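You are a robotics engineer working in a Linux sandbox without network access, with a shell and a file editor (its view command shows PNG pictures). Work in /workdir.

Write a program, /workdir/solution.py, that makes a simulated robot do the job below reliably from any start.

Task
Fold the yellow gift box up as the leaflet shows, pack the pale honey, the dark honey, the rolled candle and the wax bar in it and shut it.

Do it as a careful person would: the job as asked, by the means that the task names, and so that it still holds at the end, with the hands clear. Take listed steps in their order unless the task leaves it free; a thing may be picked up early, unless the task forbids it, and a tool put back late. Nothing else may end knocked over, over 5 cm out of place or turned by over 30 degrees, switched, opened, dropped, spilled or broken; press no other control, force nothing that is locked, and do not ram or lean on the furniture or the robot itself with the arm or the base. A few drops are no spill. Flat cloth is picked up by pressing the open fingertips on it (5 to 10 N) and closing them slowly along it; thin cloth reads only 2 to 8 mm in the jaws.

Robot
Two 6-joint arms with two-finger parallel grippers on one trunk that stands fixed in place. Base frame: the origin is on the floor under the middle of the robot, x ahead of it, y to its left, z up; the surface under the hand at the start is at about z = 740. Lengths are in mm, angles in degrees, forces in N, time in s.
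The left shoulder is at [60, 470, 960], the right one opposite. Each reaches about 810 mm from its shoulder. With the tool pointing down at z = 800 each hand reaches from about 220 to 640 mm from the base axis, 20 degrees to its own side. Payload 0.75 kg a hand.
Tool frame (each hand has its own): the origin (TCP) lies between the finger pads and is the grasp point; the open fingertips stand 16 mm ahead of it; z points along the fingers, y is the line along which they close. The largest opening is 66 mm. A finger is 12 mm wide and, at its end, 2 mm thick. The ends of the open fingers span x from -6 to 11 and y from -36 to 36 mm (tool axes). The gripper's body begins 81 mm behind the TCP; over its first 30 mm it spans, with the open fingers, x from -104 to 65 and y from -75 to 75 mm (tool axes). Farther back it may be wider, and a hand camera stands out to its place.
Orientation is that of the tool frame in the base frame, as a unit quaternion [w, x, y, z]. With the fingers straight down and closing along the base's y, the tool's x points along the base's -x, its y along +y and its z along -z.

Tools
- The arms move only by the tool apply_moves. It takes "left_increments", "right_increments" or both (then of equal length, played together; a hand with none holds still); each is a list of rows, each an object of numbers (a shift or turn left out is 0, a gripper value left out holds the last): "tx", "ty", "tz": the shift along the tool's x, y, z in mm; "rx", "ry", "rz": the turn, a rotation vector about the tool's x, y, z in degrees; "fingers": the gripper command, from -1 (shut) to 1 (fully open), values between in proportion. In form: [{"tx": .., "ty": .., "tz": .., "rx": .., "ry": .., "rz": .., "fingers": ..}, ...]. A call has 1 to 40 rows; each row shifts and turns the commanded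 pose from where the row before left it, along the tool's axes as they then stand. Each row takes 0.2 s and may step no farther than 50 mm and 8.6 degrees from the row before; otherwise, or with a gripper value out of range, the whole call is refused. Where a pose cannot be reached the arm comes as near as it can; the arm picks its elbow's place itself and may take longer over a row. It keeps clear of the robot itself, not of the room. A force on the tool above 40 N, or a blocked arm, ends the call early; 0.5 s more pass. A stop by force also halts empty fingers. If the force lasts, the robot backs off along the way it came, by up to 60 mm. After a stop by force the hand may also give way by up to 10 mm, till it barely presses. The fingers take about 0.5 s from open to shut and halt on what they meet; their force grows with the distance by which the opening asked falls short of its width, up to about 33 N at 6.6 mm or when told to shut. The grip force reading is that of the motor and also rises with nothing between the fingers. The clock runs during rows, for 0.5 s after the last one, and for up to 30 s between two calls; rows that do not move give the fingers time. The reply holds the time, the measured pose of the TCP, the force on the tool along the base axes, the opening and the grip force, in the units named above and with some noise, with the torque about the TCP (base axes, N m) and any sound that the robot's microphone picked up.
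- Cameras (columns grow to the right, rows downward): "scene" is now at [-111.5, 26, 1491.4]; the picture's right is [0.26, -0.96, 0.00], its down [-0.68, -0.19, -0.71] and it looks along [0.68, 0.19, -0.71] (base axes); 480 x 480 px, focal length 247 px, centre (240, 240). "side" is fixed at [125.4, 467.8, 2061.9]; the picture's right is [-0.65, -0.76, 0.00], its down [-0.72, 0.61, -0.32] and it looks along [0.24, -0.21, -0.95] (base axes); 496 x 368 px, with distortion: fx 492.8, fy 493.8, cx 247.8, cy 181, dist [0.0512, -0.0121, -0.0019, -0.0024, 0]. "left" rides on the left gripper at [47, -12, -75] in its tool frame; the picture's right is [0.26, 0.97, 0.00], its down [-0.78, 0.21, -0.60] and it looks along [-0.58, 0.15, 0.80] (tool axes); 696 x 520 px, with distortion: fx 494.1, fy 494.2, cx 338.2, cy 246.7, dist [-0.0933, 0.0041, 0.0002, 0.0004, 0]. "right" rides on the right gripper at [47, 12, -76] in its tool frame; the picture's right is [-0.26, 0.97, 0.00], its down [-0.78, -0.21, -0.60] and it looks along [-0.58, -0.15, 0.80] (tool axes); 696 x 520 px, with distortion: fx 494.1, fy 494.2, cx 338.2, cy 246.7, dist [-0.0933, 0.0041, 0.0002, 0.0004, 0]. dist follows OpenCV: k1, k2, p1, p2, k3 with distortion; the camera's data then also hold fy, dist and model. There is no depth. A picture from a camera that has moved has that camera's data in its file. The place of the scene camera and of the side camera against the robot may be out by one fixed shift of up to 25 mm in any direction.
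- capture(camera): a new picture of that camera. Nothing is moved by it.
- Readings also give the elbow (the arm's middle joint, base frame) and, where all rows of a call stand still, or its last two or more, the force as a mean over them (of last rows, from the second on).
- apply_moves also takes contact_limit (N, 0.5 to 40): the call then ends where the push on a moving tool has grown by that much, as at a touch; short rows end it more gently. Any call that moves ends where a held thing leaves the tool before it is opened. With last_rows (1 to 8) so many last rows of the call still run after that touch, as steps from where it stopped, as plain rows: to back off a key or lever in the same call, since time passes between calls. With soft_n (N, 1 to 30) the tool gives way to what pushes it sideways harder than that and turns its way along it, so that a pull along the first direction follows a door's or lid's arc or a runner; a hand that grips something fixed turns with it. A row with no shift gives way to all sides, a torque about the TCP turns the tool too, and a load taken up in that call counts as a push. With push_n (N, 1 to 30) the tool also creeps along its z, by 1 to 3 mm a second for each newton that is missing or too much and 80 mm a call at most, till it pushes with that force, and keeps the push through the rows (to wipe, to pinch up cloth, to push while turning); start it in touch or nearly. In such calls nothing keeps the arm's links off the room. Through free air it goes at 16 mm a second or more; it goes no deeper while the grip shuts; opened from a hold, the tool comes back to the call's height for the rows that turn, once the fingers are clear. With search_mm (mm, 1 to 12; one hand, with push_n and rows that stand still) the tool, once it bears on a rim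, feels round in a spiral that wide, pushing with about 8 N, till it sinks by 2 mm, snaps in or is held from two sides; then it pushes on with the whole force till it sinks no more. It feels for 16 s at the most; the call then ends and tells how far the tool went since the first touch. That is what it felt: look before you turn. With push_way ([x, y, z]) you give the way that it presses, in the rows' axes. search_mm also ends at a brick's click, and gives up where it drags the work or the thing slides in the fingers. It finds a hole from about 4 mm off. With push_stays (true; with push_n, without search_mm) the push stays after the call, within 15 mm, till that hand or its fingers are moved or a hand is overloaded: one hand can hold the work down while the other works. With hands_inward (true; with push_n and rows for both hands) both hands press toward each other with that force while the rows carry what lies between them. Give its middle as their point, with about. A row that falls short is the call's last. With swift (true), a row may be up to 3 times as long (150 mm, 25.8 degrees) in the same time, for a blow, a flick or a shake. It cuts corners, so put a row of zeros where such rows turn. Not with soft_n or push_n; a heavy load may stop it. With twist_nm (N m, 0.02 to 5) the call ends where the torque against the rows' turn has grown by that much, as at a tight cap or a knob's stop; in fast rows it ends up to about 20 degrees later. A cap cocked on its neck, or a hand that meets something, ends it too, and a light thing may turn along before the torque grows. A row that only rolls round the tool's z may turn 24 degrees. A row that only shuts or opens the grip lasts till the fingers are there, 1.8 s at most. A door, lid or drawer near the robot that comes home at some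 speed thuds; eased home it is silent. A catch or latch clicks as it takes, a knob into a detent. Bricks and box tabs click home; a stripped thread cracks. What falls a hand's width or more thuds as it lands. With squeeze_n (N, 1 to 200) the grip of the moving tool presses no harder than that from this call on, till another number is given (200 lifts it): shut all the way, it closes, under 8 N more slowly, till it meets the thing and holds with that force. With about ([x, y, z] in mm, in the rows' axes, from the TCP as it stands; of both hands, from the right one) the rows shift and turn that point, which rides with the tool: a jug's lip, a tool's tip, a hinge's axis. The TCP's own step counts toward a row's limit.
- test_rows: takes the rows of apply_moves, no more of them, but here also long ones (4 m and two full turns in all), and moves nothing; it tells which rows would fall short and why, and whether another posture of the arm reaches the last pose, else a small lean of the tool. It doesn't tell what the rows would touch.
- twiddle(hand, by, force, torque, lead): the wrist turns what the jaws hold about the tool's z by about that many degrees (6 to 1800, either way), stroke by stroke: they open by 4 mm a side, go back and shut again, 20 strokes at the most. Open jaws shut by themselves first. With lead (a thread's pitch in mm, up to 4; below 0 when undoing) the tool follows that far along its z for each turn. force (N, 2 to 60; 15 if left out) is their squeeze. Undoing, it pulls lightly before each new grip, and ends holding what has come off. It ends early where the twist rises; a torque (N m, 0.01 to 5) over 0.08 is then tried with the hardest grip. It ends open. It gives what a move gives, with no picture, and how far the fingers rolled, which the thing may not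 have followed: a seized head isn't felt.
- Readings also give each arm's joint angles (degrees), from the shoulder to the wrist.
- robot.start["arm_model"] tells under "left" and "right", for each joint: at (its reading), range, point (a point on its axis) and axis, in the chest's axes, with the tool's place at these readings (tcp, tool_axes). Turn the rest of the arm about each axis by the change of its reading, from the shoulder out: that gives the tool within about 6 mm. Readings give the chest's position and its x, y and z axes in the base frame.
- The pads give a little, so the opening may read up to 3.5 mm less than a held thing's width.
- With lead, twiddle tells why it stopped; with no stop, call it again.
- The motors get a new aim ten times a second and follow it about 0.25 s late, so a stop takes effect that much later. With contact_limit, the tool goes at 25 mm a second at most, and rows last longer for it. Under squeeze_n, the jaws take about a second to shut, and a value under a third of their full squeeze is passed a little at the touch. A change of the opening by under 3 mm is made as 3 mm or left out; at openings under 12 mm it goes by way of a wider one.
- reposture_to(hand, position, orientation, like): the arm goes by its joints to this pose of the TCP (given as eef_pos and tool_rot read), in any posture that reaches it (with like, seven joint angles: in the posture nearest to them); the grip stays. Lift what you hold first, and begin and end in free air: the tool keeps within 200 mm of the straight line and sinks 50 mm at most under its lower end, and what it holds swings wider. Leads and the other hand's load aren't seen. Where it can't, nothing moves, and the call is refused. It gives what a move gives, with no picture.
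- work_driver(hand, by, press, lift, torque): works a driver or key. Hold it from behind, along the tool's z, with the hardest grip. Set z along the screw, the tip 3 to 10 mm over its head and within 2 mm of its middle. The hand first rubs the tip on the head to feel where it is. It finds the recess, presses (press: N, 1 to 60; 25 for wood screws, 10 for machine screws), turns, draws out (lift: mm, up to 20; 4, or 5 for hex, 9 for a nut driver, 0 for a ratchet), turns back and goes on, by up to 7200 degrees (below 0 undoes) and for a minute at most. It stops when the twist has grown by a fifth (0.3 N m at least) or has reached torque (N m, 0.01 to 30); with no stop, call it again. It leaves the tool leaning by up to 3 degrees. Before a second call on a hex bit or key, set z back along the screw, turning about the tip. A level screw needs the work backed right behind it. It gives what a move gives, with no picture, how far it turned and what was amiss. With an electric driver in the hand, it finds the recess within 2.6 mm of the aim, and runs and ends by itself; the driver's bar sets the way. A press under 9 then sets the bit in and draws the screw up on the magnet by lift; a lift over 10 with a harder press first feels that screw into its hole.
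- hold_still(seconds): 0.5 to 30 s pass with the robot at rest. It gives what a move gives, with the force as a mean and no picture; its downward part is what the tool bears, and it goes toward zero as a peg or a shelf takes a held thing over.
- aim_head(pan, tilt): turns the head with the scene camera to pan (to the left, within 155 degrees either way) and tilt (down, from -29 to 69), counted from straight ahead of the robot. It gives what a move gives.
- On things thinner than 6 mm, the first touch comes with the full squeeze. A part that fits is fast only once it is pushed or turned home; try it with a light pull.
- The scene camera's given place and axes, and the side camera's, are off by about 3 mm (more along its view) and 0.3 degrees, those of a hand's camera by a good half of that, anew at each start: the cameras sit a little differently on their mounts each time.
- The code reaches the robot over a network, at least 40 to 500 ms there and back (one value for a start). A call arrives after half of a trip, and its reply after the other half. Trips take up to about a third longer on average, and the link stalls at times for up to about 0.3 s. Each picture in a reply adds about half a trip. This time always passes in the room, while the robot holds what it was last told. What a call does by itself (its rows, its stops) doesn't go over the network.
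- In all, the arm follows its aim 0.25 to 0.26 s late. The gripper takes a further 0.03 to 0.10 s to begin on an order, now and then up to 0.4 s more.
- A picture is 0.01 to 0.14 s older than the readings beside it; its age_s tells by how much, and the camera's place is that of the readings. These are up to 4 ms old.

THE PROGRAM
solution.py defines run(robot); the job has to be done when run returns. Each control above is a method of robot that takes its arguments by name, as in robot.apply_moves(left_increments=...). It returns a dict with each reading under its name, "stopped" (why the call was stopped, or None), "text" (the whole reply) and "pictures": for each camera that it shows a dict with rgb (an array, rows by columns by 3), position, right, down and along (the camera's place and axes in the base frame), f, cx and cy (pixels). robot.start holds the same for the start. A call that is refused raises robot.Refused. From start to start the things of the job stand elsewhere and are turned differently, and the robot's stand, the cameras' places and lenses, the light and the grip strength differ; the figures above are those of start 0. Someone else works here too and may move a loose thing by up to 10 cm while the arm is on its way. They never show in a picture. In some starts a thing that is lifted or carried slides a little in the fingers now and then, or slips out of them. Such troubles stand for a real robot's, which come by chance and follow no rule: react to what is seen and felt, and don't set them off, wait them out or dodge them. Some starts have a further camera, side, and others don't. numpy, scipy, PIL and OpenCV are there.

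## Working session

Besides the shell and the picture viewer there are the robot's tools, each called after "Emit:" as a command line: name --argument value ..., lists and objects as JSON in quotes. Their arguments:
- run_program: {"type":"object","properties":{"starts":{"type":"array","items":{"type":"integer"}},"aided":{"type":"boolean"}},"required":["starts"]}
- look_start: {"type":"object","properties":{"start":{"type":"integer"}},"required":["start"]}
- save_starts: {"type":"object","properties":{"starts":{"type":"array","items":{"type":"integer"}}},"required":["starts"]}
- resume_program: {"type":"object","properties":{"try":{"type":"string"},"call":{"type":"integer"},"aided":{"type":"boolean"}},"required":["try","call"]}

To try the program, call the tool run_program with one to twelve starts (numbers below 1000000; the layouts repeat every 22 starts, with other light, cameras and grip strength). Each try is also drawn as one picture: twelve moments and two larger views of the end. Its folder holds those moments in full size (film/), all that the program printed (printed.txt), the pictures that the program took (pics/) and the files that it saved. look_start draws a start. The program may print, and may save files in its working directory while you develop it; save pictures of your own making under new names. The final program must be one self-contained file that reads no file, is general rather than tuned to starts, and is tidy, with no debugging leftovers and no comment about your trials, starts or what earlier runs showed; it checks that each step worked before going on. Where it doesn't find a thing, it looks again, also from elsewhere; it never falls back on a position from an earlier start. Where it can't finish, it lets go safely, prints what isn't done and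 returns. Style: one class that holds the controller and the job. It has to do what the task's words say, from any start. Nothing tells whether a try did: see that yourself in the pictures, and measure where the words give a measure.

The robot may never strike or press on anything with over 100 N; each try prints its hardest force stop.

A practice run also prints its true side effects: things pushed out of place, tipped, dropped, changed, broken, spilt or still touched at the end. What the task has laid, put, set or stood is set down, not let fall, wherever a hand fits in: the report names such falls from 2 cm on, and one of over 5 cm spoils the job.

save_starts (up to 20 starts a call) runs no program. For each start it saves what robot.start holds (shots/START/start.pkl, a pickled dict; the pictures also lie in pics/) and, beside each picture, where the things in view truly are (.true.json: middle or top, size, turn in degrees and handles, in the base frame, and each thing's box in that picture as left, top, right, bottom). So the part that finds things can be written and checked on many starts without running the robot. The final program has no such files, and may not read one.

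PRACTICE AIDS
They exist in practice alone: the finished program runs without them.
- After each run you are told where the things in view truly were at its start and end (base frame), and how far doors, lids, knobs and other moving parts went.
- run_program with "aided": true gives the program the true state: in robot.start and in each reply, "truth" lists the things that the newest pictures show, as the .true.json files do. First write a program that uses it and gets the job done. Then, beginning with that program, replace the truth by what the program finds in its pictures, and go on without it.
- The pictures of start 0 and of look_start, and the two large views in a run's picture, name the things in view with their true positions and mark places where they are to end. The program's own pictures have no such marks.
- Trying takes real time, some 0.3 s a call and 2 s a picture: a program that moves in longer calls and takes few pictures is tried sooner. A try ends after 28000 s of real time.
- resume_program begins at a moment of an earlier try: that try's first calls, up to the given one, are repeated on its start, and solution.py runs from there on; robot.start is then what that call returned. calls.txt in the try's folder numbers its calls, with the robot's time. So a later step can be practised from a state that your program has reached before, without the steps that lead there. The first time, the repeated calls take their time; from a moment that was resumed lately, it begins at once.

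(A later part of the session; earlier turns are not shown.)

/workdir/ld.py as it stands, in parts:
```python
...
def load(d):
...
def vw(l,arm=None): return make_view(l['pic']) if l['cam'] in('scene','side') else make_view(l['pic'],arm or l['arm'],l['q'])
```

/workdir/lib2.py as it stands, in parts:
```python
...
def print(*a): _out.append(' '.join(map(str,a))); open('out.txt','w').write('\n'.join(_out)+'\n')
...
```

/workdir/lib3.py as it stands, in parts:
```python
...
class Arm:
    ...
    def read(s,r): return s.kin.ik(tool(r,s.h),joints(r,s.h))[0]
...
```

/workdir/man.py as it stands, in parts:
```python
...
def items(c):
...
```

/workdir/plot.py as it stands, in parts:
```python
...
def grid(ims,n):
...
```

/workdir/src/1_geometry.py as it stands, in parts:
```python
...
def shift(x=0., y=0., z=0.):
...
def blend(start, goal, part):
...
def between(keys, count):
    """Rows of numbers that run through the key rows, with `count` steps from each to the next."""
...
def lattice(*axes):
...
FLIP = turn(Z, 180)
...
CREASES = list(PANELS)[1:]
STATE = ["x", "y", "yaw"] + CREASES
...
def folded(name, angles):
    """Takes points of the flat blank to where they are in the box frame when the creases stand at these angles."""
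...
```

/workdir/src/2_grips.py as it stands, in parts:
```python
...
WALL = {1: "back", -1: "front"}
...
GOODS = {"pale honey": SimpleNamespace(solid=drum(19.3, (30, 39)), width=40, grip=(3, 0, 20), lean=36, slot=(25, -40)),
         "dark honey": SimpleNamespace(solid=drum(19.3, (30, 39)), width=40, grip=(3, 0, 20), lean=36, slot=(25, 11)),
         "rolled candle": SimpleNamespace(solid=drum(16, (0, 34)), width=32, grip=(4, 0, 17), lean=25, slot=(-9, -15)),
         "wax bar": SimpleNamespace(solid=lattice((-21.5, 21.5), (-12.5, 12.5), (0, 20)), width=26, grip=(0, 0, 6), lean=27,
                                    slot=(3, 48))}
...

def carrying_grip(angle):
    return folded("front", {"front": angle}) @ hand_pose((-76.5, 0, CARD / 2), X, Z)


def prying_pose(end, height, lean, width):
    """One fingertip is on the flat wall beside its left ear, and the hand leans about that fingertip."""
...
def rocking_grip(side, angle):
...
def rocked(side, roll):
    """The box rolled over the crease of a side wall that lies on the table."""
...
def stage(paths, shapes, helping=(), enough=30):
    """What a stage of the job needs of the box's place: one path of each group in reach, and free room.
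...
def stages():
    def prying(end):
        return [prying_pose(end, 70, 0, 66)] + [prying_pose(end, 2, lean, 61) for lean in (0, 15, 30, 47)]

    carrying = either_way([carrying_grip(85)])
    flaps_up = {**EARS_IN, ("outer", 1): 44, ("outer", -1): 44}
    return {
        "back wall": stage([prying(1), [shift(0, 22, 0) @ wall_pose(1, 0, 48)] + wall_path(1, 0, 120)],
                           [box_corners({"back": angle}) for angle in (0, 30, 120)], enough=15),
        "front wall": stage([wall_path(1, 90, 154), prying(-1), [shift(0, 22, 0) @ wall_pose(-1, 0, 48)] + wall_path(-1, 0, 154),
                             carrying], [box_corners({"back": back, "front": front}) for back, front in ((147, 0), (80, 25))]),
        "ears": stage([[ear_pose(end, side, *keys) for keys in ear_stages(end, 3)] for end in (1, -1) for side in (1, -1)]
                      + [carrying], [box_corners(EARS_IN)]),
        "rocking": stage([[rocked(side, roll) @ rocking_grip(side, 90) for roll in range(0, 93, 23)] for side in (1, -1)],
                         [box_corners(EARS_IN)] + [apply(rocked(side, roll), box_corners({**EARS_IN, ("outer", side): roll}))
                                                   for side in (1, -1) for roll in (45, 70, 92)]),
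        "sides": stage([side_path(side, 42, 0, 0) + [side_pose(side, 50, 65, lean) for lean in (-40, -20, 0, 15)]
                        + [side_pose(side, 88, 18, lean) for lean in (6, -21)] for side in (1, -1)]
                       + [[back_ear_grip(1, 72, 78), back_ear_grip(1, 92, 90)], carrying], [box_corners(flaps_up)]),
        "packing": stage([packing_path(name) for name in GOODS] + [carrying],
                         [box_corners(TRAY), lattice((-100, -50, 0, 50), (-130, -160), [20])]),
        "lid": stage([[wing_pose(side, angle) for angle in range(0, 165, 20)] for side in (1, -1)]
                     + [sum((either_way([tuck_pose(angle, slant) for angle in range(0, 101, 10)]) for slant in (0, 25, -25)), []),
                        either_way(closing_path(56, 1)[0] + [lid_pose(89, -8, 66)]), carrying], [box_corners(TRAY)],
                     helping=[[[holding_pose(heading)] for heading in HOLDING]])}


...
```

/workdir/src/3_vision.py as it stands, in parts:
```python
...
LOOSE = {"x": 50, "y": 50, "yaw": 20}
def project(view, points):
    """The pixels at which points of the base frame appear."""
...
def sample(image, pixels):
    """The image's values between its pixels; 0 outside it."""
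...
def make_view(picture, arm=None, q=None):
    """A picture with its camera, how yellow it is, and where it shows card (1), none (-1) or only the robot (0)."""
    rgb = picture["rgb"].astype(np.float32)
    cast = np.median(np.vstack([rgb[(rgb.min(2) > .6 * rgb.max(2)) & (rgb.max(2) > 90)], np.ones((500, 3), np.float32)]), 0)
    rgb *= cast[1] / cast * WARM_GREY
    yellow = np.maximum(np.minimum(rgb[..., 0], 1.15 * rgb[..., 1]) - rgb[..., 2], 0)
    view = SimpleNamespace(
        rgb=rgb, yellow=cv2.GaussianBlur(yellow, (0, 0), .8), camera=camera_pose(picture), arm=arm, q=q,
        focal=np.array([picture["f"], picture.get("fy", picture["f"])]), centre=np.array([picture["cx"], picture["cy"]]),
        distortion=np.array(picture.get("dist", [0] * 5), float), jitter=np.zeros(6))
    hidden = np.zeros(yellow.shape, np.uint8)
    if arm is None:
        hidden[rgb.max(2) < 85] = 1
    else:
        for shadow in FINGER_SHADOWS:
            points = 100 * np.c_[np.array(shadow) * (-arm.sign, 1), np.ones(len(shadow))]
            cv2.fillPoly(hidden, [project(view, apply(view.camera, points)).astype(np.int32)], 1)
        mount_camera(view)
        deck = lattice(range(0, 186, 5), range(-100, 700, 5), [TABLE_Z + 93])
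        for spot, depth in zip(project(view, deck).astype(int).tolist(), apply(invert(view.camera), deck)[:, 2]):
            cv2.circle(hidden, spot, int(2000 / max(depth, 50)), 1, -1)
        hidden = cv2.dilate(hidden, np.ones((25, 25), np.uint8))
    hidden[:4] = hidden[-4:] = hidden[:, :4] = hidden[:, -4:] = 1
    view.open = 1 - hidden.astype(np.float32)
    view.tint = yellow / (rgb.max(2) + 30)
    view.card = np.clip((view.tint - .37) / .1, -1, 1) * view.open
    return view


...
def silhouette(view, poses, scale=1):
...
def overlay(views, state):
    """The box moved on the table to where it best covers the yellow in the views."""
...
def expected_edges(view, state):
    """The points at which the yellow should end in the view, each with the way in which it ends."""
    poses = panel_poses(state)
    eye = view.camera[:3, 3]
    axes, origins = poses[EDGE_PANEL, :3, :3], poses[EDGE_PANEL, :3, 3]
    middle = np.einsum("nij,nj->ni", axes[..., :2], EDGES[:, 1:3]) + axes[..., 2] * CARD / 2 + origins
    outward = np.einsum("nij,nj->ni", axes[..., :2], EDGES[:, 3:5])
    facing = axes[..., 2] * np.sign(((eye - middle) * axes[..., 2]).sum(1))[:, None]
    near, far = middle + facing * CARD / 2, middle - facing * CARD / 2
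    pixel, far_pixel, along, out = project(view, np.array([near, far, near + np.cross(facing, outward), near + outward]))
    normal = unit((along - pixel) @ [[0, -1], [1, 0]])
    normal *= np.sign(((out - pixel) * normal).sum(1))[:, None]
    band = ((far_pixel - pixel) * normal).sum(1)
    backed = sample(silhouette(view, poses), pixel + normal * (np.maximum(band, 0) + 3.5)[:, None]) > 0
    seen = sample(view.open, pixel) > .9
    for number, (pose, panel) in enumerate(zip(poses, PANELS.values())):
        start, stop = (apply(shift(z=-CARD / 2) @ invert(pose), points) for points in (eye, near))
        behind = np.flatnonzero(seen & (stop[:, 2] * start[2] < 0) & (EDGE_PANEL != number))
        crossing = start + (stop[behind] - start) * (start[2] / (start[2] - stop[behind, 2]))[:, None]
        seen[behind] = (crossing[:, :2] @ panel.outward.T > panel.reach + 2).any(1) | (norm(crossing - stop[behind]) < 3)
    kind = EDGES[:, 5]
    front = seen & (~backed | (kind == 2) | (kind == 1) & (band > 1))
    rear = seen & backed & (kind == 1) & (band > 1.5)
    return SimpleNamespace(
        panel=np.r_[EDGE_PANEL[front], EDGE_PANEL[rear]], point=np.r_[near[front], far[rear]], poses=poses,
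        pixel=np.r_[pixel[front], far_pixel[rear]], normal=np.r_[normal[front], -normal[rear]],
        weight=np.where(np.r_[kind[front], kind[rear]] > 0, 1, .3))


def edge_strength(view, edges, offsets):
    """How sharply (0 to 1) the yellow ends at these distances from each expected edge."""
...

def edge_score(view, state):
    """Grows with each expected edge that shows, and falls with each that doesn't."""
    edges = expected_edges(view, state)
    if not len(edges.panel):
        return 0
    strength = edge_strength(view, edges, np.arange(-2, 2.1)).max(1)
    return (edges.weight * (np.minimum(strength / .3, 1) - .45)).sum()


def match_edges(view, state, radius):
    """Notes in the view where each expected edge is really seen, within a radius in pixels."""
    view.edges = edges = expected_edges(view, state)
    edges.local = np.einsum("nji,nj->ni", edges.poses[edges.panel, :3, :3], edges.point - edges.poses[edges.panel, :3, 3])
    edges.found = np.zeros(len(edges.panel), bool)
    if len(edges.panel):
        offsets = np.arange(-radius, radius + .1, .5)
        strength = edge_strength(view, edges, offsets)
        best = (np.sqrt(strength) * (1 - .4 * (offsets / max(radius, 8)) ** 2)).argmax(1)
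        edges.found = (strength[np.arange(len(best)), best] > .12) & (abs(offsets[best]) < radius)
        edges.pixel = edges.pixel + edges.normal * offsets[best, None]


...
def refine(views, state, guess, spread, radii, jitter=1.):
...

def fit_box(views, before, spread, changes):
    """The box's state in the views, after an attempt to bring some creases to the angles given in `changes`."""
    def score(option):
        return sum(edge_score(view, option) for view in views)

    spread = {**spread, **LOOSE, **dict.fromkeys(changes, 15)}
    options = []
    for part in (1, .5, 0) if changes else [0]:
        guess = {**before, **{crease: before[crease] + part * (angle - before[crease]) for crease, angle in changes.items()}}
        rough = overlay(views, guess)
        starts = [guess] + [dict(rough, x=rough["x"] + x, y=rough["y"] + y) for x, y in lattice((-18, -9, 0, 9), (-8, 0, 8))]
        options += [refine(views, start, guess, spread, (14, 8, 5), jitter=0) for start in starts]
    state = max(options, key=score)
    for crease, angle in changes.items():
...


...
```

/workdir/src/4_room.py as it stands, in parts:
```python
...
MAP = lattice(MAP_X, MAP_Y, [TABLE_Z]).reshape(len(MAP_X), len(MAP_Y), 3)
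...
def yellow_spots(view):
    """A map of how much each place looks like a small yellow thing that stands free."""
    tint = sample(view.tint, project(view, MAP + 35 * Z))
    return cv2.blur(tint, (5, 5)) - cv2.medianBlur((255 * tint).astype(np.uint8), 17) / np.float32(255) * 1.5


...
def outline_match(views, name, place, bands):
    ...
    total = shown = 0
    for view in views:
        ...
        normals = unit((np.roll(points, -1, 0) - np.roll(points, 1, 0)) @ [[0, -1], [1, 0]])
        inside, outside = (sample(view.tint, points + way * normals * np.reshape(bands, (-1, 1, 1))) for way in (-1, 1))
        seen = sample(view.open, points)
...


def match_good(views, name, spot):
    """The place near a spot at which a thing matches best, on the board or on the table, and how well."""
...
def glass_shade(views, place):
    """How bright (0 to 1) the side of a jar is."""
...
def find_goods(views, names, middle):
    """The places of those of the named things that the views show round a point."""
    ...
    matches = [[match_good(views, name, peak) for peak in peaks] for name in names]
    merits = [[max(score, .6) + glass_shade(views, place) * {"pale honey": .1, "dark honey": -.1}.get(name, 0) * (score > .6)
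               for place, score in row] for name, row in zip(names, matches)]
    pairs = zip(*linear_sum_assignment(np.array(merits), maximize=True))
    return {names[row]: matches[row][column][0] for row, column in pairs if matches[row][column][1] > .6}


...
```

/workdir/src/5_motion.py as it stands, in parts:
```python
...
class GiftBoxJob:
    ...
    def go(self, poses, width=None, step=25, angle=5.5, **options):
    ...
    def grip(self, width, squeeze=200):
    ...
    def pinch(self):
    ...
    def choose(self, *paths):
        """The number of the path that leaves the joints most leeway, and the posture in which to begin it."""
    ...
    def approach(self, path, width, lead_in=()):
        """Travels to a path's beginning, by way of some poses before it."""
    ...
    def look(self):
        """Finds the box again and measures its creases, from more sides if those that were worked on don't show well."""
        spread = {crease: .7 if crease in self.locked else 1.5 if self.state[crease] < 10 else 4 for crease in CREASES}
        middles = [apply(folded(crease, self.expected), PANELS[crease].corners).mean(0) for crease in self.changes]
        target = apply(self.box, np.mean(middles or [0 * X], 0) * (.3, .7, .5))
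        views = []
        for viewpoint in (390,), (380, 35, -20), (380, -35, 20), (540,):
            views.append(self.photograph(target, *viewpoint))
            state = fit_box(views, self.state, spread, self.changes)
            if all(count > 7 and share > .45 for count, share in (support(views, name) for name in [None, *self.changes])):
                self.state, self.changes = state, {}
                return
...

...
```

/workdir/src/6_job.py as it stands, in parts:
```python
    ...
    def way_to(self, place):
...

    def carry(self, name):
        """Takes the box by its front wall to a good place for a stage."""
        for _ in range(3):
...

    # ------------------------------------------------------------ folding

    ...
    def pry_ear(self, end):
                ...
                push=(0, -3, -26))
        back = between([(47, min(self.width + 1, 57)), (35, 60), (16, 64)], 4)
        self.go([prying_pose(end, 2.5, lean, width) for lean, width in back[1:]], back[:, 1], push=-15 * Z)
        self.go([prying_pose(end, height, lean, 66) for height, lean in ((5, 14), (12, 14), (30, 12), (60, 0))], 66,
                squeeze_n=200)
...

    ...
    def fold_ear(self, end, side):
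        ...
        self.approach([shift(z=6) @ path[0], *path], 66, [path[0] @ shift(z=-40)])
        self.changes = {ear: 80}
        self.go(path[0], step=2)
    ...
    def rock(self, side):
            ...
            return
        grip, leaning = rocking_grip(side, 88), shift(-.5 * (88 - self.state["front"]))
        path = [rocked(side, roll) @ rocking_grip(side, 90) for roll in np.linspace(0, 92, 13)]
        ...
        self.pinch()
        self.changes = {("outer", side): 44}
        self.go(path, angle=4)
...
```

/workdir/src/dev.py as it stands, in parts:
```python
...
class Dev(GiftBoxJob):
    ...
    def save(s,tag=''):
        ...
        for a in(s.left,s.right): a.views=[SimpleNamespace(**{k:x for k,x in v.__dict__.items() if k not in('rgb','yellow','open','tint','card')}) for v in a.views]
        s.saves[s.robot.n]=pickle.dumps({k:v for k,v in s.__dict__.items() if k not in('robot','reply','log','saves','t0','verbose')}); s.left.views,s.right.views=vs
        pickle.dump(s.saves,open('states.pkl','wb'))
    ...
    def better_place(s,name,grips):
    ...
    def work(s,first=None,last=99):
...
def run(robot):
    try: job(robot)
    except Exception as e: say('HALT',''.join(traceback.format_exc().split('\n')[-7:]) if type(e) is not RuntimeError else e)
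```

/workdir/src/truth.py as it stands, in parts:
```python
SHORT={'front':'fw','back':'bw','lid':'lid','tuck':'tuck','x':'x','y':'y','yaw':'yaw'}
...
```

View /workdir/v/a.png

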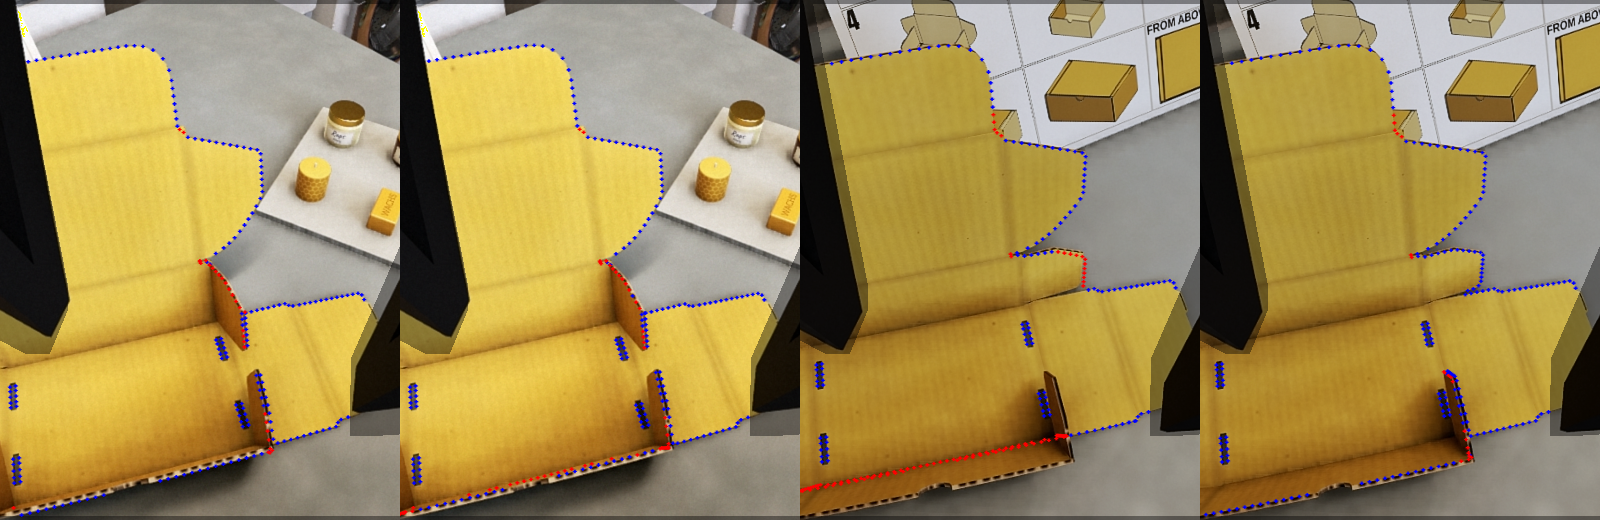

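```bash
cd /workdir && python3 - <<'E'
s=open('src/3_vision.py').read()
a=s.index('def fit_box')
s=s[:a]+'''def fit_box(views, before, changes, locked):
    """The box's state in the views, after an attempt to bring some creases to the angles given in `changes`.

    It also gives the least lead in score that the angles found for those creases have over much different ones.
    """
    def score(option):
        return sum(match_score(view, option) for view in views)

    bent = [crease for crease in CREASES if crease in changes or before[crease] > 15 and crease not in locked]
    spread = {**dict.fromkeys(CREASES, 1.5), **dict.fromkeys(bent, 5), **dict.fromkeys(changes, 15), **LOOSE}
    options = []
    for part in (1, .5, 0) if changes else [0]:
        guess = {**before, **{crease: before[crease] + part * (angle - before[crease]) for crease, angle in changes.items()}}
        rough = overlay(views, guess)
        starts = [guess] + [dict(rough, x=rough["x"] + x, y=rough["y"] + y) for x, y in lattice((-18, -9, 0, 9), (-8, 0, 8))]
        options += [refine(views, start, guess, spread, (14, 8, 5), jitter=0) for start in starts]
    state, lead = max(options, key=score), np.inf
    for crease in bent:
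        aim = changes.get(crease, before[crease])
        angles = np.r_[state[crease], np.arange(max(min(before[crease], aim) - 20, -4), max(before[crease], aim) + 20, 2.)]
        scores = np.array([score({**state, crease: angle}) - min(abs(angle - aim) / 5, 2) for angle in angles])
        state[crease] = angles[scores.argmax()]
        if crease in changes:
            lead = min(lead, scores.max() - scores[abs(angles - state[crease]) > 18].max())
    return refine(views, state, {**before, **{crease: state[crease] for crease in bent}}, spread, (6, 4, 3)), lead


def support(views):
    """How many of the expected edge points were seen in their place, and what share that is."""
    good = np.concatenate([view.edges.found & (abs(view.edges.miss) < 2) for view in views])
    return good.sum(), good.sum() / max(len(good), 1)


'''
a=s.index('def edge_score'); b=s.index('def match_edges')
s=s[:a]+'''def match_score(view, state):
    """Grows with each expected edge and face that shows, and falls with each that doesn't."""
    edges = expected_edges(view, state)
    if not len(edges.panel):
        return 0
    strength = edge_strength(view, edges, np.arange(-2, 2.1)).max(1)
    return (edges.weight * (np.minimum(strength / .3, 1) - .45)).sum() + (view.card * edges.cover).sum() / 150


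'''+s[b:]
s=s.replace("    backed = sample(silhouette(view, poses), pixel","    cover = silhouette(view, poses)\n    backed = sample(cover, pixel").replace("far[rear]], poses=poses,","far[rear]], poses=poses, cover=cover,")
open('src/3_vision.py','w').write(s)
s=open('src/5_motion.py').read()
s=s.replace('''        spread = {crease: .7 if crease in self.locked else 1.5 if self.state[crease] < 10 else 4 for crease in CREASES}
''','').replace('''            state = fit_box(views, self.state, spread, self.changes)
            if all(count > 7 and share > .45 for count, share in (support(views, name) for name in [None, *self.changes])):
''','''            state, lead = fit_box(views, self.state, self.changes, self.locked)
            count, share = support(views)
            if count > 50 and share > .45 and lead > 3:
''')
open('src/5_motion.py','w').write(s)
E
cat > u6.py <<'E'
from ld import *
# replays the looks of a run
for d in sorted(glob.glob('data/'+sys.argv[1]+'*')):
    L=load(d); o=[]; last=None
    for l in L:
        if 'look' not in l['stack'] or l['state']==last or l['n']<int((sys.argv+[0])[2]): continue
        last=l['state']; v=vw(l); s,lead=fit_box([v],l['state'],l['changes'],l['locked']); T=l['T']
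        o.append(f"{l['n']}:{support([v])[1]:.2f}"+(f" L{lead:.0f}" if lead<1e3 else '')+''.join(f' {SHORT[k]}={s[k]:.0f}/{T.get(k,0):.0f}' for k in CREASES if abs(s[k]-T.get(k,0))>4 and T.get(k,0)>-3))
    print(d[5:],' | '.join(o))
E
python3 u6.py 098; python3 - <<'E'
from ld import *
ims=[]
for d in('098_start0','098_start11'):
    L=[l for l in load('data/'+d) if 'look_at_goods' in l['stack']]; T=L[-1]['things']; V=[vw(l) for l in L[:2]]
    print({n:[round(match_good(W,n,np.array(T[n]['centre']))[1],2) for W in(V,V[:1],V[1:])] for n in GOODS})
    for v in V:
        p=tuple(map(float,project(v,np.array(T['pale honey']['centre'])))); ims+=[cv2.resize(cv2.getRectSubPix(np.clip(im,0,255).astype(np.uint8),(120,120),p),(240,240)) for im in(v.rgb[...,::-1],np.dstack([v.tint*350*(.5+.5*v.open)]*3))]
cv2.imwrite('v/a.png',grid(ims,4))
E
```

```text
098_start0 
098_start1 40:1.00 | 48:1.00 | 58:0.99 L27 | 73:0.94 L17 | 84:0.95 L21 | 97:0.93 L20 | 105:0.91 | 123:0.92 L6 | 142:0.92 L14 | 163:0.90 L13 | 186:0.94 L20 tuck=4/-0 | 190:0.87 tuck=5/-0 | 194:0.89 tuck=5/-0
098_start11 
098_start15 40:1.00 | 48:1.00 | 59:0.98 L26 | 73:0.98 L17 | 89:0.96 L8 | 102:0.70 L17 | 112:0.77 | 131:0.87 L12 | 135:0.87 rfe=-1/89 | 154:0.91 L13 | 172:0.94 L17 | 193:0.87 L16
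098_start6 40:1.00 | 51:1.00 L18 | 65:0.94 L18 | 75:0.96 L9 | 87:0.94 L20 | 106:0.85 L4 | 125:0.85 L6 | 148:0.75 L8
{'pale honey': [np.float32(0.53), np.float32(0.24), np.float32(0.9)], 'dark honey': [np.float32(0.66), np.float32(0.61), np.float32(0.85)], 'rolled candle': [np.float32(0.85), np.float32(0.86), np.float32(0.92)], 'wax bar': [np.float32(0.83), np.float32(0.82), np.float32(0.9)]}
{'pale honey': [np.float32(0.42), np.float32(0.59), np.float32(0.51)], 'dark honey': [np.float32(0.81), np.float32(0.84), np.float32(0.85)], 'rolled candle': [np.float32(0.77), np.float32(0.75), np.float32(0.8)], 'wax bar': [np.float32(0.86), np.float32(0.84), np.float32(0.9)]}
```

View /workdir/v/a.png

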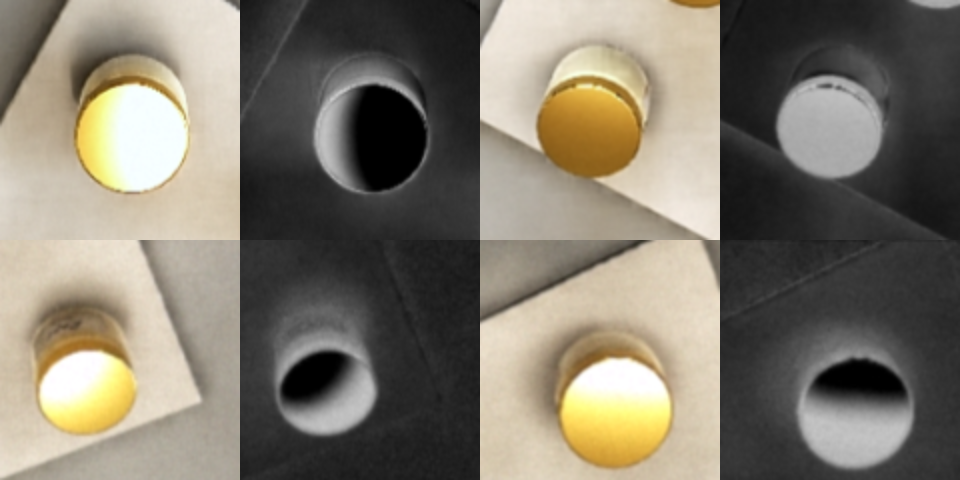

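```bash
cd /workdir && python3 - <<'E'
s=open('src/3_vision.py').read()
s=s.replace('''    view.card = np.clip''','''    _, patches, sizes, _ = cv2.connectedComponentsWithStats((picture["rgb"][..., :2].min(2) > 244).astype(np.uint8))
    view.gold = np.maximum(view.tint, np.float32(.55) * (sizes[patches, 4] < (.16 * picture["f"]) ** 2) * (arm is not None))
    view.card = np.clip''')
s=s.replace('''(1), none (-1) or only the robot (0)."""''','''(1), none (-1) or only the robot (0).

    Its `gold` is its yellow tint together with the white gleams on the jars' lids.
    """''')
open('src/3_vision.py','w').write(s)
s=open('src/4_room.py').read()
s=s.replace("tint = sample(view.tint, project(view, MAP + 35 * Z))","tint = sample(view.gold, project(view, MAP + 35 * Z))").replace("sample(view.tint, points + way","sample(view.gold, points + way")
open('src/4_room.py','w').write(s)
s=open('src/5_motion.py').read()
s=s.replace("* (.3, .7, .5))","* (.3, .8, .5) - 12 * X)").replace("(390,), (380, 35, -20), (380, -35, 20), (540,)","(410,), (400, 35, -20), (400, -35, 20), (540,)")
open('src/5_motion.py','w').write(s)
s=open('src/6_job.py').read()
a=s.index("        back = between([(47"); b=s.index("        self.go([prying_pose(end, height")
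s=s[:a]+'''        self.go([prying_pose(end, 2.5, lean, span - lean ** 2 / 400) for lean in (47, 43, 39, 35, 31)], push=-10 * Z)
        self.go([prying_pose(end, 2.5, *key) for key in between([(28, 61), (16, 65)], 3)], (60, 65), push=-8 * Z, late=True)
'''+s[b:]
a=s.index("    def carry("); b=s.index("    # ------------------------------------------------------------ folding")
s=s[:a]+'''    def take_front_wall(self, path):
        """Shuts the fingers on the front wall, which may lean out, and draws it upright to the path's beginning."""
        leaning = shift(.5 * min(self.state["front"] - 86, 0)) @ path[0]
        self.approach([leaning, *path], 40, [leaning @ shift(z=-20)])
        self.go([blend(leaning, path[0], part) for part in (.3, .6, 1, 1)], (40, 10, 0), squeeze_n=200)
        self.pinch()
        self.state["front"] = 85

    def carry(self, name):
        """Takes the box by its front wall to a good place for a stage."""
        for _ in range(3):
            grips = [carrying_grip(), carrying_grip() @ FLIP]
            place = self.better_place(name, grips)
            if (place == self.place).all():
                return
            paths = [self.way_to(place) @ grip for grip in grips]
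            path = paths[self.choose(*paths)[0]]
            self.take_front_wall(path)
            self.go([*shift(z=1) @ path, path[-1]], step=12, angle=3)
            self.grip(30)
            self.go(path[-1] @ shift(z=-40))
            self.state.update(zip(STATE, place))
            self.look()

'''+s[b:]
a=s.index("        grip, leaning = rocking_grip"); b=s.index('        self.changes = {("outer", side): 44}')
s=s[:a]+'''        grip = rocking_grip(side, 88)
        path = [rocked(side, roll) @ rocking_grip(side, 90) for roll in np.linspace(0, 92, 13)]
        self.take_front_wall([grip, *path])
'''+s[b:]
s=s.replace("self.changes = {ear: 80}","self.changes = {WALL[end]: 70, ear: 80}")
open('src/6_job.py','w').write(s)
s=open('src/2_grips.py').read()
s=s.replace('''def carrying_grip(angle):
    return folded("front", {"front": angle})''','''def carrying_grip():
    return folded("front", {"front": 87})''').replace("carrying_grip(85)","carrying_grip()")
open('src/2_grips.py','w').write(s)
s=open('src/dev.py').read()
s=s.replace("'t0','verbose')","'t0','verbose','survey')").replace("''.join(traceback.format_exc().split('\\n')[-7:])","[l.strip() for l in traceback.format_exc().split('\\n') if '^^' not in l][-2:-7:-1]")
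open('src/dev.py','w').write(s)
E
python3 - <<'E'
from ld import *
for d in sorted(glob.glob('data/098*')):
    L=[l for l in load(d) if 'look_at_goods' in l['stack']]; T=L[-1]['things']; V=[vw(l) for l in L[:2]]; G=find_goods(V,list(GOODS),L[0]['room'].board)
    print(*[f"{G[n][:2]-T[n]['centre'][:2]} z{G[n][3]} {match_good(V,n,G[n])[1]:.2f} s{glass_shade(V,G[n]):.2f}" for n in G])
E
```

```text
[-4.5  0. ] z8.0 0.76 s0.64 [-4.8 -0.8] z8.0 0.83 s0.20 [-5.5 -0.2] z8.0 0.85 s0.36 [-4.8 -0.5] z8.0 0.83 s0.55
[-10.  -4.] z8.0 0.82 s0.64 [-10.  -4.] z8.0 0.85 s0.17 [-10.   -4.5] z8.0 0.84 s0.42 [-9.2 -4.5] z8.0 0.83 s0.63
[15.8  3.5] z8.0 0.69 s0.43 [15.   3.8] z8.0 0.82 s0.17 [16.   2.5] z8.0 0.77 s0.26 [16.   3.5] z8.0 0.86 s0.41
[-1.5 -4.8] z8.0 0.64 s0.52 [-0.8 -5.5] z8.0 0.84 s0.14 [-1.8 -6.5] z8.0 0.89 s0.37 [-0.5 -6. ] z8.0 0.89 s0.34
[11.2 11.2] z8.0 0.83 s0.64 [10.2 10. ] z8.0 0.77 s0.18 [ 9.5 11. ] z8.0 0.84 s0.36 [ 9.5 10.2] z8.0 0.82 s0.55
```

```bash
cd /workdir && sed -i 's/max(score, .6)/max(score, .53)/; s/(score > .6)/(score > .53)/; s/\[1\] > .6}/[1] > .53}/' src/4_room.py && cat > full.txt <<'E'
ATTEMPTS=3
def job(robot): Dev(robot).work()
E
./mk < dryjob.txt; python3 dry.py "[19]" | cut -c1-300; ./mk < full.txt
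```

```text
19 ok 259 602 DRY 300,215,-6 m30| 420,385,-8 360,450,-4 m30| 395,450,0 m30| 455,470,0 m27| (-12, 7, [172, 363, 819]) FAIL seat_back () the crease back stands at 70 degrees only FAIL seat_back () the crease back stands at 70 degrees only 
 HALT the crease back stands at 70 degrees only; 
```

Emit:
run_program --starts '[9,11,14,19]' --aided true

```text
start 9: the program ran to its end; ended at 585 s after 271 calls; force stops 0; side effects: gift left inner is still touched; picture: runs/099_start9/film.png
truly, at the start (base frame, mm): yellow gift box middle [430.0, 183.0, 741.0], turned -51.0 degrees; pale honey middle [467.0, -192.0, 767.0], turned 167.0 degrees; yellow gift box inside top [433.0, 186.0, 743.0], turned -51.0 degrees; dark honey middle [389.0, -175.0, 767.0], turned 167.0 degrees; rolled candle middle [489.0, -94.0, 765.0], turned 167.0 degrees; wax bar middle [411.0, -77.0, 758.0], turned -103.0 degrees; yellow gift box left outer wall middle [352.0, 281.0, 741.0], turned to -0.0 degrees (shut 90.0, open 0.0); yellow gift box left front ear middle [290.0, 219.0, 741.0], turned to -0.0 degrees (shut 90.0, open 0.0); yellow gift box front wall middle [361.0, 129.0, 741.0], turned to 0.0 degrees (shut 90.0, open 0.0); yellow gift box left wall top middle [330.0, 308.0, 741.0], turned to 0.0 degrees (shut 90.0, open 0.0); yellow gift box left back ear middle [426.0, 327.0, 741.0], turned to 0.0 degrees (shut 90.0, open 0.0); yellow gift box back wall middle [499.0, 238.0, 741.0], turned to -0.0 degrees (shut 90.0, open 0.0); yellow gift box left inner wall middle [309.0, 335.0, 741.0], turned to 0.0 degrees (shut 90.0, open 0.0); yellow gift box right front ear middle [434.0, 40.0, 741.0], turned to -0.0 degrees (shut 90.0,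 open 0.0); yellow gift box right outer wall middle [508.0, 86.0, 741.0], turned to -0.0 degrees (shut 90.0, open 0.0); honey gift fittings board middle [439.0, -135.0, 744.0], turned 167.0 degrees
truly, at the end (base frame, mm): yellow gift box middle [472.0, 342.0, 741.0], turned -98.0 degrees; pale honey middle [467.0, -192.0, 767.0], turned 167.0 degrees; yellow gift box inside top [476.0, 342.0, 743.0], turned -98.0 degrees; dark honey middle [389.0, -175.0, 767.0], turned 167.0 degrees; rolled candle middle [489.0, -94.0, 765.0], turned 167.0 degrees; wax bar middle [411.0, -77.0, 758.0], turned -103.0 degrees; yellow gift box left inner wall middle [499.0, 523.0, 787.0], turned to -1.7 degrees (shut 90.0, open 0.0); yellow gift box left wall top middle [494.0, 493.0, 773.0], turned to -1.8 degrees (shut 90.0, open 0.0); yellow gift box left outer wall middle [490.0, 462.0, 756.0], turned to 28.1 degrees (shut 90.0, open 0.0); yellow gift box left front ear middle [451.0, 438.0, 774.0], turned to 85.7 degrees (shut 90.0, open 0.0); yellow gift box left back ear middle [523.0, 433.0, 775.0], turned to 72.1 degrees (shut 90.0, open 0.0); yellow gift box left lid wing middle [561.0, 435.0, 858.0], turned to 0.3 degrees (shut 90.0, open 0.0); yellow gift box front wall middle [412.0, 351.0, 773.0], turned to 83.8 degrees (shut 90.0, open 0.0); yellow gift box back wall middle [532.0, 333.0, 773.0], turned to 81.3 degrees (shut 90.0, open 0.0); yellow gift box lid middle [545.0, 331.0, 858.0], turned to -0.3 degrees (shut 90.0, open 0.0); yellow gift box tuck flap middle [558.0, 329.0, 940.0], turned to -0.0 degrees (shut 90.0, open 0.0)
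truly, parts that move: yellow gift box left outer wall turns from 90 (shut) to 0 (open) degrees: -0 at the start, -0 to 87.5 on the way, 28.1 at the end; yellow gift box left front ear turns from 90 (shut) to 0 (open) degrees: -0 at the start, -17.3 to 152.6 on the way, 85.7 at the end; yellow gift box front wall turns from 90 (shut) to 0 (open) degrees: 0 at the start, 0 to 143.7 on the way, 83.8 at the end; yellow gift box left wall top turns from 90 (shut) to 0 (open) degrees: 0 at the start, -1.9 to 1.7 on the way, -1.8 at the end; yellow gift box left back ear turns from 90 (shut) to 0 (open) degrees: 0 at the start, -17.8 to 128.1 on the way, 72.1 at the end; yellow gift box back wall turns from 90 (shut) to 0 (open) degrees: -0 at the start, -0 to 144.1 on the way, 81.3 at the end; yellow gift box left inner wall turns from 90 (shut) to 0 (open) degrees: 0 at the start, -1.7 to 1.3 on the way, -1.7 at the end; yellow gift box right front ear turns from 90 (shut) to 0 (open) degrees: -0 at the start, -3.8 to 147.1 on the way, 83.2 at the end

start 11: the program ran to its end; ended at 698 s after 288 calls; force stops 0; side effects: none; picture: runs/099_start11/film.png
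truly, at the start (base frame, mm): yellow gift box middle [353.0, 105.0, 741.0], turned -113.0 degrees; pale honey middle [261.0, -206.0, 767.0], turned 21.0 degrees; yellow gift box inside top [357.0, 103.0, 743.0], turned -113.0 degrees; dark honey middle [335.0, -177.0, 767.0], turned 21.0 degrees; rolled candle middle [297.0, -299.0, 765.0], turned 21.0 degrees; wax bar middle [372.0, -270.0, 758.0], turned 111.0 degrees; yellow gift box right outer wall middle [305.0, -10.0, 741.0], turned to -0.0 degrees (shut 90.0, open 0.0); yellow gift box back wall middle [434.0, 71.0, 741.0], turned to -0.0 degrees (shut 90.0, open 0.0); yellow gift box right back ear middle [389.0, -34.0, 741.0], turned to 0.0 degrees (shut 90.0, open 0.0); yellow gift box front wall middle [272.0, 139.0, 741.0], turned to 0.0 degrees (shut 90.0, open 0.0); yellow gift box right wall top middle [292.0, -43.0, 741.0], turned to 0.0 degrees (shut 90.0, open 0.0); yellow gift box right front ear middle [229.0, 32.0, 741.0], turned to -0.0 degrees (shut 90.0, open 0.0); yellow gift box right inner wall middle [278.0, -74.0, 741.0], turned to 0.0 degrees (shut 90.0, open 0.0); honey gift fittings board middle [316.0, -238.0, 744.0], turned 21.0 degrees; yellow gift box lid middle [514.0, 38.0, 741.0], turned to -0.0 degrees (shut 90.0, open 0.0); yellow gift box right lid wing middle [474.0, -59.0, 741.0], turned to 0.0 degrees (shut 90.0, open 0.0)
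truly, at the end (base frame, mm): yellow gift box middle [333.0, 515.0, 796.0], turned -122.0 degrees; pale honey middle [261.0, -206.0, 767.0], turned 21.0 degrees; dark honey middle [335.0, -177.0, 767.0], turned 21.0 degrees; rolled candle middle [297.0, -299.0, 765.0], turned 21.0 degrees; wax bar middle [372.0, -270.0, 758.0], turned 111.0 degrees; yellow gift box front wall middle [344.0, 509.0, 863.0], turned to 82.4 degrees (shut 90.0, open 0.0); yellow gift box right front ear middle [304.0, 427.0, 839.0], turned to 89.7 degrees (shut 90.0, open 0.0); honey gift fittings board middle [316.0, -238.0, 744.0], turned 21.0 degrees; yellow gift box right inner wall middle [306.0, 340.0, 816.0], turned to 0.9 degrees (shut 90.0, open 0.0); yellow gift box right wall top middle [298.0, 372.0, 809.0], turned to 0.8 degrees (shut 90.0, open 0.0); yellow gift box right outer wall middle [291.0, 405.0, 802.0], turned to 45.1 degrees (shut 90.0, open 0.0); yellow gift box left front ear middle [400.0, 581.0, 839.0], turned to 87.0 degrees (shut 90.0, open 0.0); yellow gift box right back ear middle [321.0, 408.0, 765.0], turned to 72.9 degrees (shut 90.0, open 0.0); yellow gift box left inner wall middle [445.0, 571.0, 815.0], turned to 58.1 degrees (shut 90.0, open 0.0); yellow gift box left outer wall middle [413.0, 600.0, 802.0], turned to 49.1 degrees (shut 90.0, open 0.0); yellow gift box left wall top middle [446.0, 603.0, 810.0], turned to 45.7 degrees (shut 90.0, open 0.0)
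truly, parts that move: yellow gift box right outer wall turns from 90 (shut) to 0 (open) degrees: -0 at the start, -0 to 85.7 on the way, 45.1 at the end; yellow gift box back wall turns from 90 (shut) to 0 (open) degrees: -0 at the start, -0 to 145.1 on the way, 73.5 at the end; yellow gift box right back ear turns from 90 (shut) to 0 (open) degrees: 0 at the start, -7.8 to 128.2 on the way, 72.9 at the end; yellow gift box front wall turns from 90 (shut) to 0 (open) degrees: 0 at the start, -0.1 to 144.5 on the way, 82.4 at the end; yellow gift box right wall top turns from 90 (shut) to 0 (open) degrees: 0 at the start, 0 to 1.2 on the way, 0.8 at the end; yellow gift box right front ear turns from 90 (shut) to 0 (open) degrees: -0 at the start, -6.3 to 159.2 on the way, 89.7 at the end; yellow gift box right inner wall turns from 90 (shut) to 0 (open) degrees: 0 at the start, 0 to 1.2 on the way, 0.9 at the end; yellow gift box lid turns from 90 (shut) to 0 (open) degrees: -0 at the start, -0.3 to 0.3 on the way, -0.2 at the end

start 14: the program ran to its end; ended at 662 s after 273 calls; force stops 0; side effects: gift left inner is still touched; picture: runs/099_start14/film.png
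truly, at the start (base frame, mm): yellow gift box middle [303.0, 407.0, 741.0], turned -73.0 degrees; pale honey middle [386.0, -12.0, 767.0], turned 152.0 degrees; yellow gift box inside top [307.0, 408.0, 743.0], turned -73.0 degrees; dark honey middle [315.0, 25.0, 767.0], turned 152.0 degrees; rolled candle middle [433.0, 76.0, 765.0], turned 152.0 degrees; wax bar middle [362.0, 113.0, 758.0], turned -118.0 degrees; honey gift fittings board middle [374.0, 50.0, 744.0], turned 152.0 degrees; yellow gift box back wall middle [387.0, 433.0, 741.0], turned to -0.0 degrees (shut 90.0, open 0.0); yellow gift box right inner wall middle [360.0, 222.0, 741.0], turned to 0.0 degrees (shut 90.0, open 0.0); yellow gift box left back ear middle [352.0, 543.0, 741.0], turned to 0.0 degrees (shut 90.0, open 0.0); yellow gift box lid middle [470.0, 459.0, 741.0], turned to -0.0 degrees (shut 90.0, open 0.0); yellow gift box right wall top middle [350.0, 254.0, 741.0], turned to 0.0 degrees (shut 90.0, open 0.0); yellow gift box right back ear middle [420.0, 323.0, 741.0], turned to 0.0 degrees (shut 90.0, open 0.0); yellow gift box left outer wall middle [266.0, 527.0, 741.0], turned to -0.0 degrees (shut 90.0, open 0.0); yellow gift box right front ear middle [254.0, 272.0, 741.0], turned to -0.0 degrees (shut 90.0, open 0.0); yellow gift box right outer wall middle [340.0, 288.0, 741.0], turned to -0.0 degrees (shut 90.0, open 0.0)
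truly, at the end (base frame, mm): yellow gift box middle [471.0, 399.0, 741.0], turned -91.0 degrees; pale honey middle [386.0, -13.0, 767.0], turned 152.0 degrees; yellow gift box inside top [475.0, 399.0, 743.0], turned -91.0 degrees; dark honey middle [315.0, 25.0, 767.0], turned 152.0 degrees; rolled candle middle [433.0, 76.0, 765.0], turned 152.0 degrees; wax bar middle [362.0, 113.0, 758.0], turned -118.0 degrees; yellow gift box left inner wall middle [474.0, 585.0, 783.0], turned to -1.6 degrees (shut 90.0, open 0.0); yellow gift box left wall top middle [473.0, 553.0, 770.0], turned to -1.8 degrees (shut 90.0, open 0.0); yellow gift box left outer wall middle [473.0, 521.0, 755.0], turned to 25.2 degrees (shut 90.0, open 0.0); yellow gift box left front ear middle [438.0, 491.0, 774.0], turned to 87.2 degrees (shut 90.0, open 0.0); yellow gift box left back ear middle [509.0, 496.0, 774.0], turned to 74.0 degrees (shut 90.0, open 0.0); yellow gift box left lid wing middle [545.0, 504.0, 859.0], turned to 0.1 degrees (shut 90.0, open 0.0); yellow gift box front wall middle [412.0, 400.0, 773.0], turned to 84.9 degrees (shut 90.0, open 0.0); yellow gift box back wall middle [532.0, 399.0, 773.0], turned to 82.6 degrees (shut 90.0, open 0.0); yellow gift box lid middle [544.0, 398.0, 858.0], turned to -1.2 degrees (shut 90.0, open 0.0); yellow gift box tuck flap middle [556.0, 398.0, 940.0], turned to 0.0 degrees (shut 90.0, open 0.0)
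truly, parts that move: yellow gift box back wall turns from 90 (shut) to 0 (open) degrees: -0 at the start, -0 to 145.8 on the way, 82.6 at the end; yellow gift box right inner wall turns from 90 (shut) to 0 (open) degrees: 0 at the start, 0 to 0.7 on the way, 0.7 at the end; yellow gift box left back ear turns from 90 (shut) to 0 (open) degrees: 0 at the start, -23.3 to 130 on the way, 74 at the end; yellow gift box lid turns from 90 (shut) to 0 (open) degrees: -0 at the start, -1.2 to 0.2 on the way, -1.2 at the end; yellow gift box right wall top turns from 90 (shut) to 0 (open) degrees: 0 at the start, 0 to 1.2 on the way, 1 at the end; yellow gift box right back ear turns from 90 (shut) to 0 (open) degrees: 0 at the start, -8.5 to 138.3 on the way, 78.3 at the end; yellow gift box left outer wall turns from 90 (shut) to 0 (open) degrees: -0 at the start, -0 to 78.1 on the way, 25.2 at the end; yellow gift box right front ear turns from 90 (shut) to 0 (open) degrees: -0 at the start, -6.9 to 155.6 on the way, 88.5 at the end

start 19: the program ran to its end; ended at 643 s after 288 calls; force stops 0; side effects: none; picture: runs/099_start19/film.png
truly, at the start (base frame, mm): yellow gift box middle [265.0, 338.0, 741.0], turned -73.0 degrees; pale honey middle [363.0, -104.0, 767.0], turned 69.0 degrees; yellow gift box inside top [269.0, 339.0, 743.0], turned -73.0 degrees; dark honey middle [392.0, -29.0, 767.0], turned 69.0 degrees; rolled candle middle [457.0, -139.0, 765.0], turned 69.0 degrees; wax bar middle [485.0, -64.0, 758.0], turned 159.0 degrees; yellow gift box lid middle [432.0, 389.0, 741.0], turned to -0.0 degrees (shut 90.0, open 0.0); yellow gift box right lid wing middle [463.0, 288.0, 741.0], turned to 0.0 degrees (shut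 90.0, open 0.0); yellow gift box back wall middle [350.0, 363.0, 741.0], turned to -0.0 degrees (shut 90.0, open 0.0); yellow gift box right back ear middle [382.0, 253.0, 741.0], turned to 0.0 degrees (shut 90.0, open 0.0); yellow gift box tuck flap middle [511.0, 413.0, 741.0], turned to -0.0 degrees (shut 90.0, open 0.0); yellow gift box left lid wing middle [402.0, 489.0, 741.0], turned to 0.0 degrees (shut 90.0, open 0.0); yellow gift box right outer wall middle [302.0, 218.0, 741.0], turned to -0.0 degrees (shut 90.0, open 0.0); yellow gift box left back ear middle [315.0, 473.0, 741.0], turned to 0.0 degrees (shut 90.0, open 0.0); honey gift leaflet middle [686.0, 349.0, 873.0], turned -80.0 degrees; yellow gift box right wall top middle [312.0, 185.0, 741.0], turned to 0.0 degrees (shut 90.0, open 0.0)
truly, at the end (base frame, mm): yellow gift box middle [302.0, 491.0, 796.0], turned -121.0 degrees; pale honey middle [363.0, -104.0, 767.0], turned 69.0 degrees; yellow gift box inside top [304.0, 490.0, 792.0], turned -121.0 degrees; dark honey middle [392.0, -29.0, 767.0], turned 69.0 degrees; rolled candle middle [457.0, -139.0, 765.0], turned 69.0 degrees; wax bar middle [485.0, -64.0, 758.0], turned 159.0 degrees; yellow gift box front wall middle [312.0, 485.0, 863.0], turned to 82.4 degrees (shut 90.0, open 0.0); yellow gift box right front ear middle [273.0, 402.0, 839.0], turned to 85.2 degrees (shut 90.0, open 0.0); yellow gift box left front ear middle [369.0, 561.0, 840.0], turned to 79.9 degrees (shut 90.0, open 0.0); yellow gift box right outer wall middle [261.0, 381.0, 802.0], turned to 46.2 degrees (shut 90.0, open 0.0); yellow gift box right wall top middle [269.0, 348.0, 809.0], turned to -0.4 degrees (shut 90.0, open 0.0); yellow gift box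 right inner wall middle [276.0, 316.0, 816.0], turned to -0.5 degrees (shut 90.0, open 0.0); yellow gift box left inner wall middle [411.0, 549.0, 815.0], turned to 63.9 degrees (shut 90.0, open 0.0); yellow gift box left outer wall middle [380.0, 577.0, 802.0], turned to 48.6 degrees (shut 90.0, open 0.0); yellow gift box right back ear middle [292.0, 385.0, 766.0], turned to 76.1 degrees (shut 90.0, open 0.0); yellow gift box left wall top middle [413.0, 581.0, 810.0], turned to 43.4 degrees (shut 90.0, open 0.0)
truly, parts that move: yellow gift box lid turns from 90 (shut) to 0 (open) degrees: -0 at the start, -0.6 to 0.6 on the way, -0.3 at the end; yellow gift box right lid wing turns from 90 (shut) to 0 (open) degrees: 0 at the start, 0 to 0.3 on the way, 0.3 at the end; yellow gift box back wall turns from 90 (shut) to 0 (open) degrees: -0 at the start, -0 to 145.3 on the way, 81.8 at the end; yellow gift box right back ear turns from 90 (shut) to 0 (open) degrees: 0 at the start, -7.6 to 134.5 on the way, 76.1 at the end; yellow gift box tuck flap turns from 90 (shut) to 0 (open) degrees: -0 at the start, -0 to -0 on the way, -0 at the end; yellow gift box left lid wing turns from 90 (shut) to 0 (open) degrees: 0 at the start, 0 to 0.5 on the way, 0.5 at the end; yellow gift box right outer wall turns from 90 (shut) to 0 (open) degrees: -0 at the start, -0 to 86.6 on the way, 46.2 at the end; yellow gift box left back ear turns from 90 (shut) to 0 (open) degrees: 0 at the start, -20 to 136.2 on the way, 77.1 at the end
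```

```bash
cd /workdir; ./keep 099; ./sm 099 'FAIL|HALT' 170
```

```text
== 099_start11: #244 step14 lock_side[1] t=581
FAIL raise_wall (1,) stopped in row 4 (left hand): the held thing left the tool; the commanded pose is now the 
FAIL raise_wall (-1,) stopped in row 4 (left hand): the held thing left the tool; the commanded pose is now the 
FAIL lock_side (1,) stopped in row 2 (left hand): the held thing left the tool; the commanded pose is now the 
HALT the box isn't seen as it should be
== 099_start14: #251 step14 lock_side[1] t=614
FAIL raise_wall (1,) stopped in row 4 (left hand): the held thing left the tool; the commanded pose is now the 
FAIL lock_side (1,) the fingers hold 0.0 mm instead of the card
FAIL lock_side (1,) the fingers hold 0.0 mm instead of the card
FAIL lock_side (1,) the fingers hold 0.0 mm instead of the card
HALT the fingers hold 0.0 mm instead of the card
== 099_start19: #246 step14 lock_side[1] t=540
FAIL fold_ear (1, -1) reposture_to was refused: it found no way there; nothing moved
FAIL lock_side (1,) stopped in row 6 (left hand): the held thing left the tool; the commanded pose is now the 
HALT the arm can't bring its camera to the work
== 099_start9: #249 step14 lock_side[1] t=544
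FAIL lock_side (1,) the fingers hold 0.0 mm instead of the card
FAIL lock_side (1,) the fingers hold 0.0 mm instead of the card
FAIL lock_side (1,) the fingers hold 0.0 mm instead of the card
HALT the fingers hold 0.0 mm instead of the card
```

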